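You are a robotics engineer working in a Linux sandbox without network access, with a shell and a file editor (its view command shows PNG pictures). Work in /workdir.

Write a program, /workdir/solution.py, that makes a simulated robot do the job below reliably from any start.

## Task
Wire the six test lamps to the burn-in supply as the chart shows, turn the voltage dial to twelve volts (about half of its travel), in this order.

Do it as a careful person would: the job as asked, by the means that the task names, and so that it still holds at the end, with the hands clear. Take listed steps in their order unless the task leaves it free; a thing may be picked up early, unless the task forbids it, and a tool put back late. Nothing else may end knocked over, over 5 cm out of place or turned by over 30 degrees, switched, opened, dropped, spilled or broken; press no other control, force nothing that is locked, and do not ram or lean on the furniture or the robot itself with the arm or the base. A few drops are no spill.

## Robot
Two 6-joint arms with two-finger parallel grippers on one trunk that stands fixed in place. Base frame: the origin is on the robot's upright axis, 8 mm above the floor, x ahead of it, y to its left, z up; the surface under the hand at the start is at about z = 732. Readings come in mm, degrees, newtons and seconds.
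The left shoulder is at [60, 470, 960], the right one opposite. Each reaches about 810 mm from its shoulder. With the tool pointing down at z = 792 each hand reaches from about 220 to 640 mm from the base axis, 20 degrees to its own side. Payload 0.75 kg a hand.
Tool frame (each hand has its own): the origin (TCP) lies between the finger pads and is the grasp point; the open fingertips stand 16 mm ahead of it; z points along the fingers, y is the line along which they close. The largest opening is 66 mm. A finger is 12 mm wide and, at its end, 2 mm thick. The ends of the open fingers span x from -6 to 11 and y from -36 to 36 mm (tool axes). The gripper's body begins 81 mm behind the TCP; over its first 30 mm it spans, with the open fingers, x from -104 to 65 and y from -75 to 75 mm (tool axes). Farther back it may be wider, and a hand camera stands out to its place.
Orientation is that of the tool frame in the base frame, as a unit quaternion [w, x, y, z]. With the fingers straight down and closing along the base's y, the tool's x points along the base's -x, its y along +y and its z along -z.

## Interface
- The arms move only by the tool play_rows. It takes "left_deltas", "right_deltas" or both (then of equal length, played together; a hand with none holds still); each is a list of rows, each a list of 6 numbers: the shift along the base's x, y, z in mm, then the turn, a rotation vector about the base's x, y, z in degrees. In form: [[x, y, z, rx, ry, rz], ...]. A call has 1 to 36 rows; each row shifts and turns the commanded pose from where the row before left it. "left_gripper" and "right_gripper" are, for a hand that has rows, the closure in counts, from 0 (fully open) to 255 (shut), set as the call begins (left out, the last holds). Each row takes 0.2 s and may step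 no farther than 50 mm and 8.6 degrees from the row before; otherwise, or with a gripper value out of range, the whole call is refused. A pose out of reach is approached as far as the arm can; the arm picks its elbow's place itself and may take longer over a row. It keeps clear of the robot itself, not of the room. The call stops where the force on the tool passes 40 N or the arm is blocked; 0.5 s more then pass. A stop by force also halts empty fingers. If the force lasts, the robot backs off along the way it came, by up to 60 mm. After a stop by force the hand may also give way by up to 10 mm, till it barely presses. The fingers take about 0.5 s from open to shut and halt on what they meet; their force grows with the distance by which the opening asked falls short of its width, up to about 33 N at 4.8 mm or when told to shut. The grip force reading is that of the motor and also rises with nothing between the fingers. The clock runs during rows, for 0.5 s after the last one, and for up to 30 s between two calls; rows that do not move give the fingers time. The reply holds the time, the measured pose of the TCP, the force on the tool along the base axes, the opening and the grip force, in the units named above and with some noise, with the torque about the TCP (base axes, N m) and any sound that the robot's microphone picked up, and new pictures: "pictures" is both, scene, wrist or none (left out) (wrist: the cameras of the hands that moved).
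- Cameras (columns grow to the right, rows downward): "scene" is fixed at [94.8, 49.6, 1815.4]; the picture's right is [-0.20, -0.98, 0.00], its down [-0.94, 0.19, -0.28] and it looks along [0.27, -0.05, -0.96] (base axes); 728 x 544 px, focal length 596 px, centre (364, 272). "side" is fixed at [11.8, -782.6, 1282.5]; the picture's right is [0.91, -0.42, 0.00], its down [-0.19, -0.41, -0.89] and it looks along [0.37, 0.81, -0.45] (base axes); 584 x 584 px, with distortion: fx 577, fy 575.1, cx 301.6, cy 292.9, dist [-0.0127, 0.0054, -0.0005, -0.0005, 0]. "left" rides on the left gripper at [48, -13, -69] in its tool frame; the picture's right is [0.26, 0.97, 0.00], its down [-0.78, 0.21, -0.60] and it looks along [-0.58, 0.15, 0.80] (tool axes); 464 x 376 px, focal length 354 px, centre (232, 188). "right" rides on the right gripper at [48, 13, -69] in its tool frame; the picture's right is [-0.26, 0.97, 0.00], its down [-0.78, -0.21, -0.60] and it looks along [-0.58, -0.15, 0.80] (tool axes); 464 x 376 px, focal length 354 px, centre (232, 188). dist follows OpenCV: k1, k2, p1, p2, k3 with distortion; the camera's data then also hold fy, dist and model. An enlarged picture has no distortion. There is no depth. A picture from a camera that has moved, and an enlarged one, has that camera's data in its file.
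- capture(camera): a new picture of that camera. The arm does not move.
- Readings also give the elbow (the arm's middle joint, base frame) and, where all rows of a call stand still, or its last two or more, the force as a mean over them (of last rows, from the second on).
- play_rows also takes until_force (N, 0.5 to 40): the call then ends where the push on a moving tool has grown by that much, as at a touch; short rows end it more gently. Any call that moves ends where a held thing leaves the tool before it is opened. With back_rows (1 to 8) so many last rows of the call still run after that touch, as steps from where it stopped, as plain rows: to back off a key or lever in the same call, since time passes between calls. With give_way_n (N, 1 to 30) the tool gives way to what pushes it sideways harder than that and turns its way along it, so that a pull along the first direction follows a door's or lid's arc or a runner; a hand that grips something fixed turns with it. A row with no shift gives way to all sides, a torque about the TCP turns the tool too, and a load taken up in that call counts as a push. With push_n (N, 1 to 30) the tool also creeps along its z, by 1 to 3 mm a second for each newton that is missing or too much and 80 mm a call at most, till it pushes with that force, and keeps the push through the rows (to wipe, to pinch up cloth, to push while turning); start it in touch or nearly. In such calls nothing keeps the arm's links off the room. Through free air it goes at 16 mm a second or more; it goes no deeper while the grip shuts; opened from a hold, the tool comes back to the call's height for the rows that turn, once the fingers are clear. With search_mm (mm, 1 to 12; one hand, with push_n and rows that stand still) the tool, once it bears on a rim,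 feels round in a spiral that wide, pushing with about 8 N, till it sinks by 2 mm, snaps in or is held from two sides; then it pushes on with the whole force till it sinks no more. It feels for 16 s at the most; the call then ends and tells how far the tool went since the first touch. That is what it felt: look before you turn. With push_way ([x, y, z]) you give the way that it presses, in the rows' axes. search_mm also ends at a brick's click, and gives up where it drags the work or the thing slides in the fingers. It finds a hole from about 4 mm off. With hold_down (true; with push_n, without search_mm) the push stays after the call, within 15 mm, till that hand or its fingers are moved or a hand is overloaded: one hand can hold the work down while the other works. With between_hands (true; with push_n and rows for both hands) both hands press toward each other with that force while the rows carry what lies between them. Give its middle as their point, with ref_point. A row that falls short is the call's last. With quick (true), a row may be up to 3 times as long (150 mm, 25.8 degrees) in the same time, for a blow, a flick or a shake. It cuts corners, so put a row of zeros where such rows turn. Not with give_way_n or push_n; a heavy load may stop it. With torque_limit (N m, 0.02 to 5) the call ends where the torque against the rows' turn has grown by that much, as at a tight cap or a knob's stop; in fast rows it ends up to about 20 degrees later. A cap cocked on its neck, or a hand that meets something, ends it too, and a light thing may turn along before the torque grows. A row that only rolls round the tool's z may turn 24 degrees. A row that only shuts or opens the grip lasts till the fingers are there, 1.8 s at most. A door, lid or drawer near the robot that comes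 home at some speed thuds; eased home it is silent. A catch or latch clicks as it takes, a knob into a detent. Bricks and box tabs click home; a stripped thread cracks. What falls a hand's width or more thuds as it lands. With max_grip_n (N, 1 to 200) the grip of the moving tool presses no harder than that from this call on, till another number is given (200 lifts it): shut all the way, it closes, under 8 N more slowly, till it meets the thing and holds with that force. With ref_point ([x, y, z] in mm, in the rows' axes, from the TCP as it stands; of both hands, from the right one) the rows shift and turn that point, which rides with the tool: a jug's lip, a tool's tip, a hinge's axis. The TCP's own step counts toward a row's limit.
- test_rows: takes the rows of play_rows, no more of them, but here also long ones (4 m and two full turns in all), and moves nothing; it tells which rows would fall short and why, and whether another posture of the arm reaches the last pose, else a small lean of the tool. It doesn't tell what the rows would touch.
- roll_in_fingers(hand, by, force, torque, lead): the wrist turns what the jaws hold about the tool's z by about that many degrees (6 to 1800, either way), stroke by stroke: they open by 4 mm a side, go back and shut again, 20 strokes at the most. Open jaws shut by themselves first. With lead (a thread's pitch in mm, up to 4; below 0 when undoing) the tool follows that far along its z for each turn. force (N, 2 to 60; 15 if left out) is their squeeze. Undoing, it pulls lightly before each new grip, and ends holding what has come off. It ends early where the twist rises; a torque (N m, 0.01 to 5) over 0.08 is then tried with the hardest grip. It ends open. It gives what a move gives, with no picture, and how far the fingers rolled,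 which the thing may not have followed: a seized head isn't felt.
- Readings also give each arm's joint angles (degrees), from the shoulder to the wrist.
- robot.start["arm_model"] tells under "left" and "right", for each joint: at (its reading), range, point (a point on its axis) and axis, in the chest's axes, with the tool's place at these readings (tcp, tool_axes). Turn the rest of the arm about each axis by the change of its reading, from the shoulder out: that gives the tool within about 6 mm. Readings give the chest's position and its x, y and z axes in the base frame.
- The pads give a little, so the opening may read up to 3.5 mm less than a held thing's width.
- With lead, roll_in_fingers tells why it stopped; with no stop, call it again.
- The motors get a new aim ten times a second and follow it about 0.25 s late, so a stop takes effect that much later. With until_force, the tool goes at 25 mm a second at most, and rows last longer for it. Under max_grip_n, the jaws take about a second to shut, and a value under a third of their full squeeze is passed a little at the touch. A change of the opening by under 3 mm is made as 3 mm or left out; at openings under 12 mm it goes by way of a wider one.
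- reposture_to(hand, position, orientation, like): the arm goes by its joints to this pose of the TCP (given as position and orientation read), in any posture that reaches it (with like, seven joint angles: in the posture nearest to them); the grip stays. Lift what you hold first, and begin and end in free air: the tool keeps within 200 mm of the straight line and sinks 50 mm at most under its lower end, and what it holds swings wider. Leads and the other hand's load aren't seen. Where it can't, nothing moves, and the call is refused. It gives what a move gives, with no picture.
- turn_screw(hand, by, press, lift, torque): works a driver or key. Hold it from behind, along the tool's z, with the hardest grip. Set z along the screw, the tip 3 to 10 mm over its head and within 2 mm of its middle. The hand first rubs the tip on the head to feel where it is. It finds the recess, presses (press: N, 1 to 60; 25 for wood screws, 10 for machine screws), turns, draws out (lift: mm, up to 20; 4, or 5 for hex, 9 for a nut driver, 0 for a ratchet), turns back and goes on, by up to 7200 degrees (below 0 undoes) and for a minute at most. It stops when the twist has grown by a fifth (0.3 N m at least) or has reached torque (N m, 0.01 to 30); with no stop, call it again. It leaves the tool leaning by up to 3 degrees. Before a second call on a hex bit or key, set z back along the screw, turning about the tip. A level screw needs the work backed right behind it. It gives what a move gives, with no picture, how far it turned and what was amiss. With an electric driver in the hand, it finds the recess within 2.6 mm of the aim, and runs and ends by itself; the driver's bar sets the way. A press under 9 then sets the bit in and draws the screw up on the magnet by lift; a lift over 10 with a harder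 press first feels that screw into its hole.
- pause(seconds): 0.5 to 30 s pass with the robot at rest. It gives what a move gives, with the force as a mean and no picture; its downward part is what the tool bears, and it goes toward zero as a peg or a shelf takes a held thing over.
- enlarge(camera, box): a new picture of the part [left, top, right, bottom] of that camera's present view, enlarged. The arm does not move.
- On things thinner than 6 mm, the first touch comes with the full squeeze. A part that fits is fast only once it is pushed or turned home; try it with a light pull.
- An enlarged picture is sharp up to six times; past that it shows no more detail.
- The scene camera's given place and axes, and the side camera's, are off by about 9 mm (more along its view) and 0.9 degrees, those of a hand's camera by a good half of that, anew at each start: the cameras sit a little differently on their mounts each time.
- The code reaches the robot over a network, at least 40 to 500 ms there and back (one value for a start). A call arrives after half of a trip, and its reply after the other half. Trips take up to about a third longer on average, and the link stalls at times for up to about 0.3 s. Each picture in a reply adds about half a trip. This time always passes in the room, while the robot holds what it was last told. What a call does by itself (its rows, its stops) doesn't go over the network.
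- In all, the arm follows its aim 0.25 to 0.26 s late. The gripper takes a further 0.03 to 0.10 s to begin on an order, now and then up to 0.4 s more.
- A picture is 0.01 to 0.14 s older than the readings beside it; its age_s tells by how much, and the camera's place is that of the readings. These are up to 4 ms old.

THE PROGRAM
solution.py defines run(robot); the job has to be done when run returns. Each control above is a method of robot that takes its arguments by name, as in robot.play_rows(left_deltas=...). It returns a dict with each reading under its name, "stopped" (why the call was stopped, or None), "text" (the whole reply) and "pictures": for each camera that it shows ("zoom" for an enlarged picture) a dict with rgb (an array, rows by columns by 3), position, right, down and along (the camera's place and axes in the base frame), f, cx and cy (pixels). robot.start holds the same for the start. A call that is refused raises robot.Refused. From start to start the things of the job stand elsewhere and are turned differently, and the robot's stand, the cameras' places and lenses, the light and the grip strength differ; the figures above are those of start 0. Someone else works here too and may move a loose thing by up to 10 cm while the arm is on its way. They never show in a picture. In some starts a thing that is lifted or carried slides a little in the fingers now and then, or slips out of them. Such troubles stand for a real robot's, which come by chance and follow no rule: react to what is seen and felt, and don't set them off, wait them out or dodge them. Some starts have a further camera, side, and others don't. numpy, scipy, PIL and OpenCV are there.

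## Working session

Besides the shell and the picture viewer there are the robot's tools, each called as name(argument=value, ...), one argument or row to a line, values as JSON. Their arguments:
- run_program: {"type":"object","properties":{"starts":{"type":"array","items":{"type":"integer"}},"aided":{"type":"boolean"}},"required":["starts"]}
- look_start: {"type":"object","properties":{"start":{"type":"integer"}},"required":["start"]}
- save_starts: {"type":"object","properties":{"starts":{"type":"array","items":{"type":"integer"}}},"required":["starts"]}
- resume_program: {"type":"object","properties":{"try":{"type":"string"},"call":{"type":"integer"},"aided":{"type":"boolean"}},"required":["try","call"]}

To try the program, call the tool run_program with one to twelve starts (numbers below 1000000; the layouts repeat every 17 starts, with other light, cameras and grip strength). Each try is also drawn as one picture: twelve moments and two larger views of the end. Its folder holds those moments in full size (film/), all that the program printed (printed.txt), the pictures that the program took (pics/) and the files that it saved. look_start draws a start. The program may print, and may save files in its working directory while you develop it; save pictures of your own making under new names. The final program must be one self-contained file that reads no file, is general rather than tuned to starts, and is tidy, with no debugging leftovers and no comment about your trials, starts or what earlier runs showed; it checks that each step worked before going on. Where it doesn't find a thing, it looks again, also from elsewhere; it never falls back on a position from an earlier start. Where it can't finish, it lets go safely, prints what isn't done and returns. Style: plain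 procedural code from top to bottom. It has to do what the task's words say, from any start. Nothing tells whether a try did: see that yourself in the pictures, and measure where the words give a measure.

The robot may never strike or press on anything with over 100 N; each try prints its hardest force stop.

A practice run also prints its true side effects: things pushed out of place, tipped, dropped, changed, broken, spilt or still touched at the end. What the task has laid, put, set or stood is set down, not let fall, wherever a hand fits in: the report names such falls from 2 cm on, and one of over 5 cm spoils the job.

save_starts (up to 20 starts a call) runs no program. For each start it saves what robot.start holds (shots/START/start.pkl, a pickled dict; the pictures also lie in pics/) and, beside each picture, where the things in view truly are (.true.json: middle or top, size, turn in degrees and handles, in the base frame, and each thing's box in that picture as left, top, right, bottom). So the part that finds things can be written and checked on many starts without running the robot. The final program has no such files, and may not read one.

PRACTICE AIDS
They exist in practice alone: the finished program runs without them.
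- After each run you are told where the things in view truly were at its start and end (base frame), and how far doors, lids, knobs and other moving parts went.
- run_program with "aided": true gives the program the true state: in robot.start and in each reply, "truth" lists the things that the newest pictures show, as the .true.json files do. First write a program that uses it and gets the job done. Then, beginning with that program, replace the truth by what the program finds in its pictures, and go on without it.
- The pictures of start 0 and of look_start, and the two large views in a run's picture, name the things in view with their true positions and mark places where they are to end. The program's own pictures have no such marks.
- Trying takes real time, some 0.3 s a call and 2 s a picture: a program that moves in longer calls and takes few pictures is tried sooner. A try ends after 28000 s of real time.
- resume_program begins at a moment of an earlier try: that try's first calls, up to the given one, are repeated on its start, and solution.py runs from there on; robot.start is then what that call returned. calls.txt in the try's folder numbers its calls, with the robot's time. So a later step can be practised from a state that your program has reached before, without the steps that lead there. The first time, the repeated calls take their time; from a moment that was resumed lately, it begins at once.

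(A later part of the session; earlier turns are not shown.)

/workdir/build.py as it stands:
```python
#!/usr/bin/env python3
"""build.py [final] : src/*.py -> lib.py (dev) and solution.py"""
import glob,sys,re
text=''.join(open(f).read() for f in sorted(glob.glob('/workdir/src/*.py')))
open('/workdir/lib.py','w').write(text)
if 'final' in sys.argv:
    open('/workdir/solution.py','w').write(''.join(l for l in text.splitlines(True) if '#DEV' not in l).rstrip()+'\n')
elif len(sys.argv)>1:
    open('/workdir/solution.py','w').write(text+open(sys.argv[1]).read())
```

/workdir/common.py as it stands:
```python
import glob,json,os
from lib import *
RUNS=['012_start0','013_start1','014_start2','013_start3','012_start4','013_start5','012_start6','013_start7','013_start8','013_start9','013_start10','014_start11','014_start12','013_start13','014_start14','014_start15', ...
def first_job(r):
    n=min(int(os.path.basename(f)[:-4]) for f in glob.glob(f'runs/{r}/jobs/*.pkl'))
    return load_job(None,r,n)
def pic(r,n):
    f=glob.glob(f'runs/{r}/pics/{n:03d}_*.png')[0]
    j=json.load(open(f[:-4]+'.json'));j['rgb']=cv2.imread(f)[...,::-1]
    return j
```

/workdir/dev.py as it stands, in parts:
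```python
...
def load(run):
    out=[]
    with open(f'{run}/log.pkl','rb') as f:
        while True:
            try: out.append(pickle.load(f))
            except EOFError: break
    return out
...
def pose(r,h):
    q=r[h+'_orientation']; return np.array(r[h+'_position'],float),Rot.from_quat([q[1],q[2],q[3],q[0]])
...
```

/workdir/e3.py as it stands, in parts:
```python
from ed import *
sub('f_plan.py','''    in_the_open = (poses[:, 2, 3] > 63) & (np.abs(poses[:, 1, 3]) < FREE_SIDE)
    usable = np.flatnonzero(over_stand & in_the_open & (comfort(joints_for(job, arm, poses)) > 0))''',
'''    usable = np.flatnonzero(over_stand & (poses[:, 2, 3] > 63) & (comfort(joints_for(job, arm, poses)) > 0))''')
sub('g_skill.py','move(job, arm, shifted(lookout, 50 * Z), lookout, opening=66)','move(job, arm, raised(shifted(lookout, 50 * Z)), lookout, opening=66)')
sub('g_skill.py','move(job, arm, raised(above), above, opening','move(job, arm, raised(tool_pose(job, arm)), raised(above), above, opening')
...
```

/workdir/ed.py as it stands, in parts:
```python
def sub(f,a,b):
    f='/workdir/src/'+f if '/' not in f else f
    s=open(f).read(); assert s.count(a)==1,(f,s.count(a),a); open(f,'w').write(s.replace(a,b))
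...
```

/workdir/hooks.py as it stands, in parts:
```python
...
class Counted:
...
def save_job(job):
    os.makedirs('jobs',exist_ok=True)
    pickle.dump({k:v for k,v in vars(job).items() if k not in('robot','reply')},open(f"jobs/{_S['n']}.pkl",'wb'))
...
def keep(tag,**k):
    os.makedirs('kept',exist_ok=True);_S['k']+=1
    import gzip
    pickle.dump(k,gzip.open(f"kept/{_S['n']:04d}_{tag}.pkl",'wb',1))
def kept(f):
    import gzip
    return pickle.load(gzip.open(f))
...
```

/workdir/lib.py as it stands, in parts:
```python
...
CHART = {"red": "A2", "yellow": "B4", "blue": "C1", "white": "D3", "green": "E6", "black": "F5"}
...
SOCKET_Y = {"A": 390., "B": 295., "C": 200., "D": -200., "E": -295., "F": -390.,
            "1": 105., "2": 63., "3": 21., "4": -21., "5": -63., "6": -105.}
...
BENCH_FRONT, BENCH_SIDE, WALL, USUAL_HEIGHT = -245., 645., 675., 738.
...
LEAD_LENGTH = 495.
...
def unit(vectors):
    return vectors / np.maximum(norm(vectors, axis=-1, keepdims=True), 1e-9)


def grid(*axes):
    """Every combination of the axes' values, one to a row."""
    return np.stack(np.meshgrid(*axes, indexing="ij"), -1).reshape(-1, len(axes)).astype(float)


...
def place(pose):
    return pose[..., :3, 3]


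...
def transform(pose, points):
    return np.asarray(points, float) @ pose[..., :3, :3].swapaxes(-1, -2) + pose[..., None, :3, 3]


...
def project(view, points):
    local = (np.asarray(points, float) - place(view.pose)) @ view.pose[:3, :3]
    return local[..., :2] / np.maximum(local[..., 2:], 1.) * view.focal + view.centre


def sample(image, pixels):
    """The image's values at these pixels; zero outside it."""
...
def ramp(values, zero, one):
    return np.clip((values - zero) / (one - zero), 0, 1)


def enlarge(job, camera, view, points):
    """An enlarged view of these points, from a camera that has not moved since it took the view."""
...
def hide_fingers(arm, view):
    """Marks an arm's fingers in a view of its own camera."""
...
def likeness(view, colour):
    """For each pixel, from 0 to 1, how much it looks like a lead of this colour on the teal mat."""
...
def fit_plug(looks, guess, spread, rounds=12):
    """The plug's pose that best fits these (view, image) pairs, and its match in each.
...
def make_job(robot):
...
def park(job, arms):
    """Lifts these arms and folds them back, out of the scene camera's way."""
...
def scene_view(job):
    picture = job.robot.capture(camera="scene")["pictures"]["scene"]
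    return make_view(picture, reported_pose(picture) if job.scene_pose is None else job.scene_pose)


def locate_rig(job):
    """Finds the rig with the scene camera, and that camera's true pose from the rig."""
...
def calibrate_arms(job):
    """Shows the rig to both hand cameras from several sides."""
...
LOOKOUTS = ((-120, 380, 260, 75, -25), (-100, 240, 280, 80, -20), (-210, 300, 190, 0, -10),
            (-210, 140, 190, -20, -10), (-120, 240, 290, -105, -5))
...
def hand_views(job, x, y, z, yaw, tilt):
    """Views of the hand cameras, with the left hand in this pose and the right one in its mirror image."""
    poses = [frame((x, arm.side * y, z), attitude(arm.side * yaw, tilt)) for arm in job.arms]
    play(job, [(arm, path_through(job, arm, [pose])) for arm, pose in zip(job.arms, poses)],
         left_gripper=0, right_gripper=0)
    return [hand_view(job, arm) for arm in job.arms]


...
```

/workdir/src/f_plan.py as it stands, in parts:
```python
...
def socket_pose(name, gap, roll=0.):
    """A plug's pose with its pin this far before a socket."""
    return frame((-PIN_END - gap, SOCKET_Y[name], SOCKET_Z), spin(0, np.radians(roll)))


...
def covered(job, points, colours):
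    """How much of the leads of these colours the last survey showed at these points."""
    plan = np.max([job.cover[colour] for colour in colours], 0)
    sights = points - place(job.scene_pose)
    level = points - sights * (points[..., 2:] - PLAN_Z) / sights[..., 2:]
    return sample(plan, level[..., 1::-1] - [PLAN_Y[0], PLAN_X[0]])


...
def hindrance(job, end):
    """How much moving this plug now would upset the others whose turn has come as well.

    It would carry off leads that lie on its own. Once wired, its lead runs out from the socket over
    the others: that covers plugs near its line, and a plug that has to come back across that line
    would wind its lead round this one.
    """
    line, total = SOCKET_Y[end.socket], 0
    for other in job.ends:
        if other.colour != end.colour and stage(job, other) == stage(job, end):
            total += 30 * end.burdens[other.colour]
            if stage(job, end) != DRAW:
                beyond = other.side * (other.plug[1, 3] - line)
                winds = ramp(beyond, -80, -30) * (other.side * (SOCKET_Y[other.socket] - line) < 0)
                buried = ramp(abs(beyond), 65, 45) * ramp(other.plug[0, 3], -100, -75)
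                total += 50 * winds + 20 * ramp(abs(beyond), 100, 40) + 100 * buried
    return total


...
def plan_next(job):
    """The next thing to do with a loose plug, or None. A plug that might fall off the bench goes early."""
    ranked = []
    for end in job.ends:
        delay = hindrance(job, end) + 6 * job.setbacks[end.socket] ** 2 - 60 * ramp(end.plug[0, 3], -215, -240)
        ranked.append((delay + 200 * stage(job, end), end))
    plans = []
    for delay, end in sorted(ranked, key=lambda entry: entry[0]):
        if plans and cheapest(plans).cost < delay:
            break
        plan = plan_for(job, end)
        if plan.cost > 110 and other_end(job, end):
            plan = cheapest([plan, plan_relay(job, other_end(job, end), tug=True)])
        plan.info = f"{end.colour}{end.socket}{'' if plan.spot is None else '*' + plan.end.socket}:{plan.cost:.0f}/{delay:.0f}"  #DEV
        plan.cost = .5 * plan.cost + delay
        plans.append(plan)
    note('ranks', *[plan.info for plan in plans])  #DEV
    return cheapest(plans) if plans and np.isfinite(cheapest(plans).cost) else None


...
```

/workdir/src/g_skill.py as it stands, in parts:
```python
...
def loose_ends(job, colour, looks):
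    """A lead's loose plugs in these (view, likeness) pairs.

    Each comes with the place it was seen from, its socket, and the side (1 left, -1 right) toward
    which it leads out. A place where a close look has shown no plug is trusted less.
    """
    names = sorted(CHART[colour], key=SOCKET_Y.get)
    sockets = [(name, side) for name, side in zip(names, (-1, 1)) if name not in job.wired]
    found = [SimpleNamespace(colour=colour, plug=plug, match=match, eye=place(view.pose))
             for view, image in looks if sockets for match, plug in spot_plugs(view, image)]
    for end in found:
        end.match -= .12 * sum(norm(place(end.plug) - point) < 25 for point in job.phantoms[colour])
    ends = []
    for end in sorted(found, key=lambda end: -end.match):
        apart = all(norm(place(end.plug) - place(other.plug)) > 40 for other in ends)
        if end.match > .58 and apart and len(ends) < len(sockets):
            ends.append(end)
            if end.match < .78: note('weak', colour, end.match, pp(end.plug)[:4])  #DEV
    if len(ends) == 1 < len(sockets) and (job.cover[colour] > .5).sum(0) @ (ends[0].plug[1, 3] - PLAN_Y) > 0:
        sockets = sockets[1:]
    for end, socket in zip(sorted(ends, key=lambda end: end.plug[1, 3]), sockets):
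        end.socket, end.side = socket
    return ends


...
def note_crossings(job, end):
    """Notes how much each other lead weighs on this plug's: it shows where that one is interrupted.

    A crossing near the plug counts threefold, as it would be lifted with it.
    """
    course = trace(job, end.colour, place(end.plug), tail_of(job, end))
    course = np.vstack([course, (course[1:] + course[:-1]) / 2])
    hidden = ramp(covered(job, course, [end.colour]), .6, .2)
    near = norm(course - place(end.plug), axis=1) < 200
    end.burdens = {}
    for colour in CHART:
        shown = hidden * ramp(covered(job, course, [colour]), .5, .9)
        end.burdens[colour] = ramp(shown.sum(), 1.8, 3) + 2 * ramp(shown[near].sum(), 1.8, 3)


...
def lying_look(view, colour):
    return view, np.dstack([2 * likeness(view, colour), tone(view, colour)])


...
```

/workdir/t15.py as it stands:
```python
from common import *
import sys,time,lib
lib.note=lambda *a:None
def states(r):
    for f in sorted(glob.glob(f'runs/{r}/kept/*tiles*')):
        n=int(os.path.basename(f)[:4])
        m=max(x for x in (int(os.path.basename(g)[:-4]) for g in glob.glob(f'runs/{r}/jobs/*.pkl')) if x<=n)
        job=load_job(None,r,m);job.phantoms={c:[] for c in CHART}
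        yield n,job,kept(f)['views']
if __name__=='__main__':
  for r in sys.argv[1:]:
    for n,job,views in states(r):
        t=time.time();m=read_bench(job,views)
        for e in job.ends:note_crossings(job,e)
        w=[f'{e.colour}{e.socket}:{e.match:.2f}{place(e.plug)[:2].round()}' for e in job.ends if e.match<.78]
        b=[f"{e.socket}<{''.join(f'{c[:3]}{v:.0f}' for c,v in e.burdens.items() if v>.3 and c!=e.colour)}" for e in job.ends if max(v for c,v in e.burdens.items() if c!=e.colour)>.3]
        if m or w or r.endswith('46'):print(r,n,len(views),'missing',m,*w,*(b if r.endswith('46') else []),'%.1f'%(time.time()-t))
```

View /workdir/v/a.png

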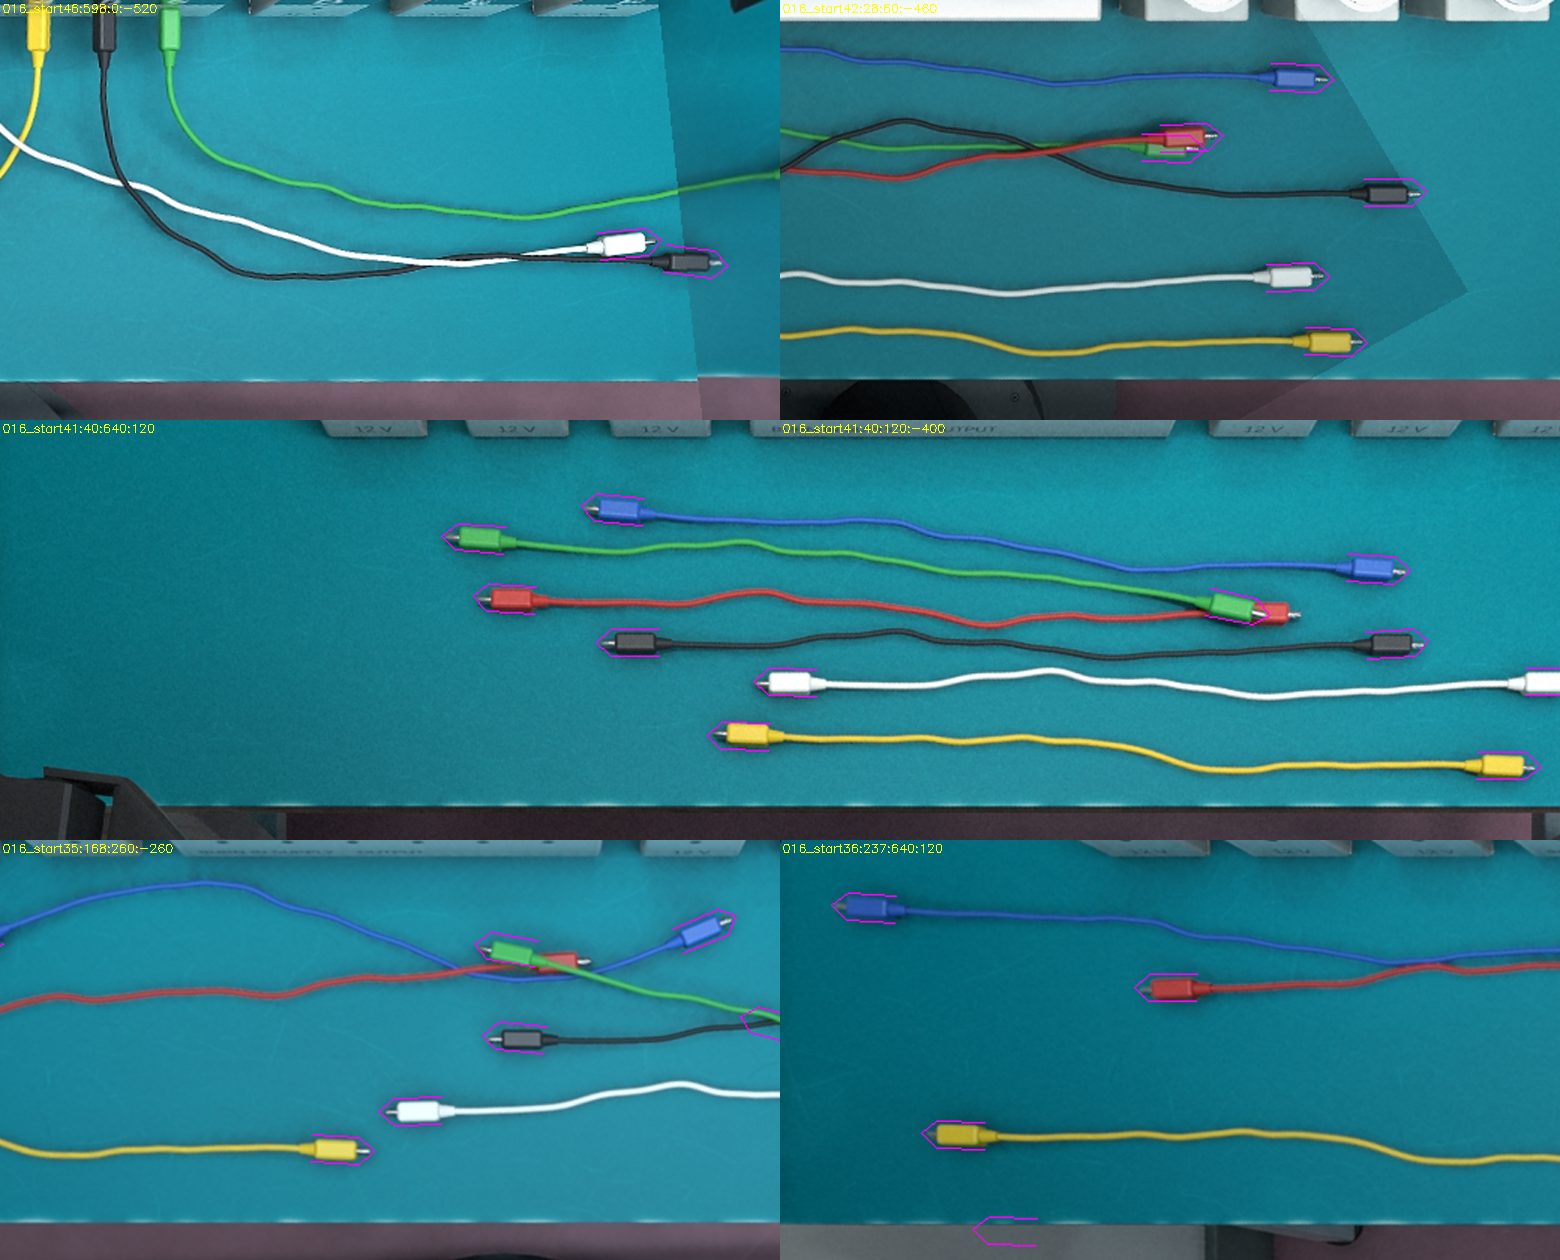

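```bash
cd /workdir && cat > e4.py <<'E'
from ed import *
sub('g_skill.py','''    A crossing near the plug counts threefold, as it would be lifted with it.
''','''    A crossing counts the more the nearer it is to the plug, as it would be lifted with it.
''')
sub('g_skill.py','''    near = norm(course - place(end.plug), axis=1) < 200
    end.burdens = {}
    for colour in CHART:
        shown = hidden * ramp(covered(job, course, [colour]), .5, .9)
        end.burdens[colour] = ramp(shown.sum(), 1.8, 3) + 2 * ramp(shown[near].sum(), 1.8, 3)
''','''    within = norm(course - place(end.plug), axis=1) < np.c_[[90, 140, 200, np.inf]]
    end.burdens = {colour: ramp(within @ (hidden * ramp(covered(job, course, [colour]), .5, .9)), 1.8, 3).sum()
                   for colour in CHART}
''')
sub('f_plan.py','30 * end.burdens','40 * end.burdens')
sub('f_plan.py','delay + 200 * stage','delay + 400 * stage')
sub('g_skill.py','''        end.match -= .12 * sum(norm(place(end.plug) - point) < 25 for point in job.phantoms[colour])
''','''        end.match -= .12 * sum(norm(place(end.plug) - point) < 25 for point in job.phantoms[colour])
        end.match -= .15 * ramp(end.plug[0, 3] - BENCH_FRONT, 5, -5)
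''')
sub('g_skill.py','''        apart = all(norm(place(end.plug) - place(other.plug)) > 40 for other in ends)''','''        apart = all(40 < norm(place(end.plug) - place(other.plug)) < LEAD_LENGTH + 35 for other in ends)''')
E
python e4.py && python build.py && cat > t16.py <<'E'
from t15 import *
import collections
for r in sys.argv[1:]:
    R=collections.defaultdict(list);A=collections.defaultdict(list)
    for n,job,views in states(r):
        for c,names in CHART.items():
            for name in names:
                if name not in job.wired and n%3:continue
                y=SOCKET_Y[name];v=views[0 if abs(y)<205 else 1 if y>0 else 2];v.clear[:]=1
                seat=socket_pose(name,-10)
                look=lying_look(v,c)
                p,m=fit_plug([look],seat,[4,1.5,0,0,0,0],rounds=4)
                lk=sample(look[1][...,0],project(v,transform(seat,grid(range(-12,5,2),[-3,0,3],[4])))).mean()/2
                (R if name in job.wired else A)[name].append((p[0,3]-seat[0,3],m[0],lk))
    print(r,' '.join(f'{k}:{np.min(v,0)[0]:.0f}..{np.max(v,0)[0]:.0f}/{np.min(v,0)[1]*100:.0f}/{np.min(v,0)[2]*100:.0f}({np.max(A[k],0)[1]*100:.0f}/{np.max(A[k],0)[2]*100:.0f})' for k,v in sorted(R.items()) if A[k]))
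E
(python t16.py 016_start46 016_start35 016_start36 016_start34 016_start38 016_start39> o1.txt &
python t16.py 016_start41 016_start42 016_start43 016_start44 016_start45 016_start47 >o2.txt; wait); cat o1.txt o2.txt
```

```text
016_start46 1:-1..-0/74/100(3/0) 2:-1..-1/85/100(16/63) 3:-1..-1/68/100(7/0) 4:-0..-0/81/100(4/0) 5:-0..-0/64/100(9/0) 6:-0..-0/79/100(1/0) A:-0..-0/87/100(5/0) B:-0..-0/92/100(5/0) C:-0..-0/77/100(8/0) D:-1..-1/81/100(11/0) E:-0..-0/85/100(1/0)
016_start35 1:-2..-1/66/100(10/9) 2:1..1/82/100(4/0) 3:-1..-1/65/100(7/0) 4:-0..0/82/100(3/0) 5:1..3/52/100(2/2) 6:-1..-1/74/100(0/0) A:0..0/81/100(5/0) B:-1..-1/87/100(4/0) C:-1..-0/73/100(3/0) D:-0..-0/80/100(14/0) E:0..0/84/100(1/0) F:1..1/54/100(1/2)
016_start36 1:-0..0/74/100(1/0) 2:0..0/81/100(4/0) 3:-2..-1/77/100(10/2) 4:-0..0/76/100(3/0) 5:1..2/46/99(4/4) 6:-1..-1/77/100(-0/0) A:0..0/82/100(6/0) B:0..0/86/100(4/0) C:0..0/72/100(1/0) D:-1..-1/80/100(8/1) E:-0..-0/84/100(0/0) F:1..1/59/100(6/6)
016_start34 1:-0..-0/76/100(2/0) 2:-0..-0/86/100(5/0) 3:-1..-1/81/100(1/0) 4:0..0/74/100(0/0) 5:1..1/66/44(7/0) 6:-0..-0/79/100(0/0) A:-1..-1/81/100(1/0) B:0..0/87/100(0/0) C:-0..-0/76/100(2/0) D:-1..-1/72/100(1/0) E:0..0/75/100(0/0) F:1..1/49/97(5/0)
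016_start38 1:-1..-1/80/100(2/0) 2:-1..-1/82/100(5/0) 3:-1..-1/80/100(4/0) 4:-0..-0/89/100(2/0) 5:0..0/68/85(6/0) 6:-0..-0/88/100(0/0) A:-1..-1/84/100(2/0) B:-1..-1/89/100(1/0) C:-0..-0/68/0(1/0) D:-1..-1/81/100(2/0) E:-0..-0/86/100(0/0) F:0..1/80/99(7/0)
016_start39 2:-0..1/88/100(2/0) 3:-1..-1/85/100(10/18) 4:1..1/90/100(1/0) 5:0..0/57/95(4/12) 6:-0..-0/83/100(0/0) A:1..1/86/100(4/0) B:-1..-1/91/100(1/0) D:0..1/89/100(6/14) E:0..0/84/100(10/26) F:0..0/55/99(6/21)
016_start41 1:-0..-0/79/100(1/0) 2:0..1/88/100(2/0) 3:-2..-1/81/100(13/23) 4:0..0/87/100(1/0) 5:1..1/56/97(7/23) 6:-1..-0/83/100(1/0) A:1..1/84/100(6/0) B:1..1/89/100(1/0) C:0..0/80/100(0/0) D:-1..-1/81/100(17/28) E:0..1/83/100(0/0) F:2..2/56/100(9/25)
016_start42 1:-1..-1/75/100(24/29) 2:-2..-2/81/100(12/0) 3:-2..-2/72/100(1/0) 4:-1..-1/84/100(0/0) 5:-2..-2/59/95(9/0) 6:-2..-2/78/100(0/0) A:-2..-2/77/100(1/0) B:-1..-1/84/100(7/0) C:-2..-2/73/100(13/25) D:-2..-2/70/100(10/0) E:-2..-2/75/100(0/0) F:-1..-1/55/100(6/0)
016_start43 1:0..0/84/100(10/0) 2:-1..-0/90/100(5/0) 3:-1..-0/79/100(15/3) 4:0..1/90/100(0/0) 5:1..2/62/89(3/3) 6:0..0/86/100(1/0) A:-0..-0/81/100(6/0) B:-1..-1/92/100(5/0) C:-0..0/84/100(11/12) D:-1..-1/90/100(15/3) E:-0..-0/84/100(1/0) F:0..0/54/100(5/2)
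016_start44 1:-2..-2/72/100(1/0) 2:-2..-2/74/100(0/0) 3:-4..-3/73/100(2/0) 4:-2..-2/82/100(6/0) 5:-1..-1/58/100(9/0) 6:-2..-2/74/100(3/0) A:-3..-2/15/67(1/0) B:-3..-2/54/100(1/0) C:-3..-3/72/100(2/0) D:-3..-3/70/100(1/0) E:-2..-2/81/78(0/0) F:0..0/17/35(7/0)
016_start45 1:-2..-2/72/97(12/24) 2:-3..-3/78/100(3/0) 3:-3..-3/61/100(1/0) 4:-2..-2/84/100(5/0) 5:-2..-2/58/55(7/0) 6:-2..-2/70/100(5/0) A:-2..-2/82/100(1/0) B:-2..-2/86/100(0/0) C:-2..-2/73/96(8/46) D:-2..-1/64/100(1/0) E:-1..-1/79/100(7/0) F:-1..-1/66/100(5/0)
016_start47 2:1..1/89/100(1/0) 3:-3..-3/63/100(15/26) 4:0..1/86/100(1/0) 5:1..1/55/95(6/20) 6:1..1/84/100(0/0) A:0..0/82/100(6/0) B:1..1/89/100(4/0) D:-0..0/82/100(17/36) E:-0..0/83/100(0/0) F:1..1/56/100(8/26)
```

```bash
cd /workdir && ls runs/014_*/kept/*chart* | head -30; python - <<'E'
from common import *
ims=[]
for f in sorted(glob.glob('runs/014_*/kept/*chart*'))[:8]:
    k=kept(f);print(f,k.keys())
    v=k.get('view') or k['views'][0];ims.append(v.rgb[...,::-1])
cv2.imwrite('v/a.png',np.vstack([np.hstack(ims[:4]),np.hstack(ims[4:8])]))
for s in range(17):
    t=json.load(open(glob.glob(f'shots/{s}/pics/*scene.true.json')[0]))
    T=t if isinstance(t,list) else t.get('things',t)
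    if s==0:print(json.dumps([x for x in T if 'chart' in json.dumps(x) or 'supply' in x.get('name','')])[:1500])
E
```

```text
runs/014_start10/kept/0045_chart.pkl
runs/014_start10/kept/0047_chart.pkl
runs/014_start11/kept/0046_chart.pkl
runs/014_start11/kept/0048_chart.pkl
runs/014_start12/kept/0047_chart.pkl
runs/014_start12/kept/0049_chart.pkl
runs/014_start13/kept/0046_chart.pkl
runs/014_start13/kept/0048_chart.pkl
runs/014_start14/kept/0045_chart.pkl
runs/014_start14/kept/0047_chart.pkl
runs/014_start15/kept/0046_chart.pkl
runs/014_start15/kept/0048_chart.pkl
runs/014_start16/kept/0045_chart.pkl
runs/014_start16/kept/0047_chart.pkl
runs/014_start2/kept/0046_chart.pkl
runs/014_start2/kept/0048_chart.pkl
runs/014_start10/kept/0045_chart.pkl dict_keys(['view'])
runs/014_start10/kept/0047_chart.pkl dict_keys(['view'])
runs/014_start11/kept/0046_chart.pkl dict_keys(['view'])
runs/014_start11/kept/0048_chart.pkl dict_keys(['view'])
runs/014_start12/kept/0047_chart.pkl dict_keys(['view'])
runs/014_start12/kept/0049_chart.pkl dict_keys(['view'])
runs/014_start13/kept/0046_chart.pkl dict_keys(['view'])
runs/014_start13/kept/0048_chart.pkl dict_keys(['view'])
[]
```

View /workdir/v/a.png

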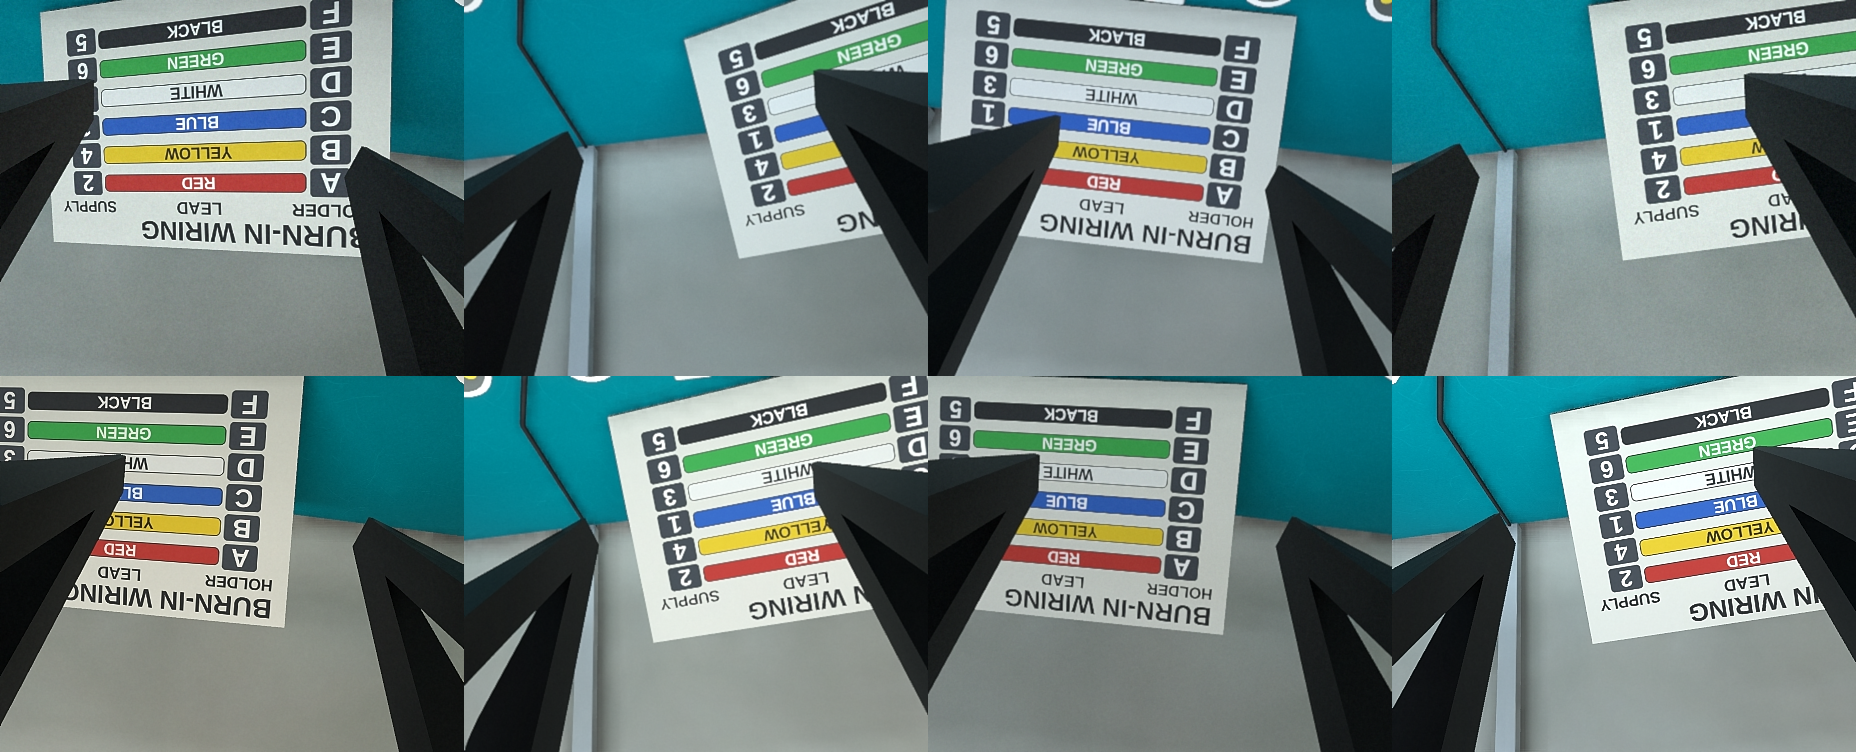

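```bash
cd /workdir && python - <<'E'
from common import *
t=json.load(open(glob.glob(f'shots/0/pics/*scene.true.json')[0]));print(str(t)[:700])
ims=[]
for f in sorted(glob.glob('runs/014_*/kept/*chart*')):
    v=kept(f)['view']
    m=likeness(v,'green')>.8
    ys,xs=np.nonzero(m);i=xs.argmin();px=np.array([xs.min(),ys[xs<xs.min()+3].mean()])
    d=v.pose[:3,:3]@np.r_[(px-v.centre)/v.focal,1]
    m=likeness(v,'red')>.8
    ys,xs=np.nonzero(m);px=np.array([xs.min(),ys[xs<xs.min()+3].mean()])
    d2=v.pose[:3,:3]@np.r_[(px-v.centre)/v.focal,1]
    ims.append((f,place(v.pose),unit(d),unit(d2)))
for a,b in zip(ims[::2],ims[1::2]):
    o=[]
    for k in(2,3):
        s=np.linalg.lstsq(np.c_[a[k],-b[k]],b[1]-a[1],rcond=None)[0];o+=[a[1]+s[0]*a[k]]
    print(a[0],*o)
E
```

```text
{'time_s': 0.0, 'things': [{'name': 'red lead', 'centre': [380.0, 93.0, 735.0], 'corners': [[389.0, 322.0, 739.0], [389.0, 322.0, 739.0], [372.0, -136.0, 739.0], [372.0, -136.0, 739.0]], 'top_z': 739.0, 'box': [374, 275, 435, 290]}, {'name': 'red plug', 'centre': [390.0, 344.0, 739.0], 'size': [13.0, 13.0, 48.0], 'yaw': -97.0, 'tilt': 90, 'foot_top_z': [732.0, 745.0], 'box': [170, 310, 192, 319]}, {'name': 'red plug', 'centre': [370.0, -158.0, 739.0], 'size': [13.0, 13.0, 48.0], 'yaw': -35.0, 'tilt': 90, 'foot_top_z': [732.0, 745.0], 'box': [435, 270, 460, 279]}, {'name': 'yellow lead', 'centre': [326.0, -150.0, 736.0], 'corners': [[365.0, -376.0, 739.0], [283.0, 75.0, 739.0], [283.0, 75.0, 
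runs/014_start10/kept/0045_chart.pkl [236.6 -41.3  74.2] [305.7 -21.3 197.3]
runs/014_start11/kept/0046_chart.pkl [210.5 -61.7  73.8] [369.6 -43.4 164. ]
runs/014_start12/kept/0047_chart.pkl [ 234.2 -138.7   70.7] [ 485.  -125.7  119.2]
runs/014_start13/kept/0046_chart.pkl [ 248.  -119.6   69.3] [ 395.2 -107.8  167.6]
runs/014_start14/kept/0045_chart.pkl [ 210.6 -102.5   74.2] [ 428.1 -100.2  145.4]
runs/014_start15/kept/0046_chart.pkl [ 198.8 -106.6   72.5] [ 360.7 -103.   165.3]
runs/014_start16/kept/0045_chart.pkl [ 223.7 -176.3   64.3] [ 658.9 -226.2   42. ]
runs/014_start2/kept/0046_chart.pkl [254.3 -60.6  70.1] [321.4 -61.1 199.5]
```

```bash
cd /workdir && cat > x1.py <<'E'

def run(robot):
    robot = Counted(robot)
    job = make_job(robot)
    park(job, job.arms)
    keep('high', views=hand_views(job, 300, 170, 1130, -30, -10))
    park(job, job.arms)
    if locate_rig(job) and calibrate_arms(job):
        park(job, job.arms)
        save_job(job)
        views=[enlarge(job, "scene", scene_view(job), grid([180,380],[-290,290],[20,280]))]
        for lookout in ((-150,150,300,-25,20),(-60,150,300,-35,15)):
            vs=hand_views(job,*lookout)
            views+=vs+[hide_fingers(arm,enlarge(job,arm.name,v,grid([230],[-280,280],[20,280]))) for arm,v in zip(job.arms,vs)]
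        keep('chart',views=views)
        park(job, job.arms)
        views=[]
        for lookout in LOOKOUTS: views+=hand_views(job,*lookout)
        park(job, job.arms)
        keep('lookouts',views=views)
E
python build.py x1.py
```

```text
(no output)
```

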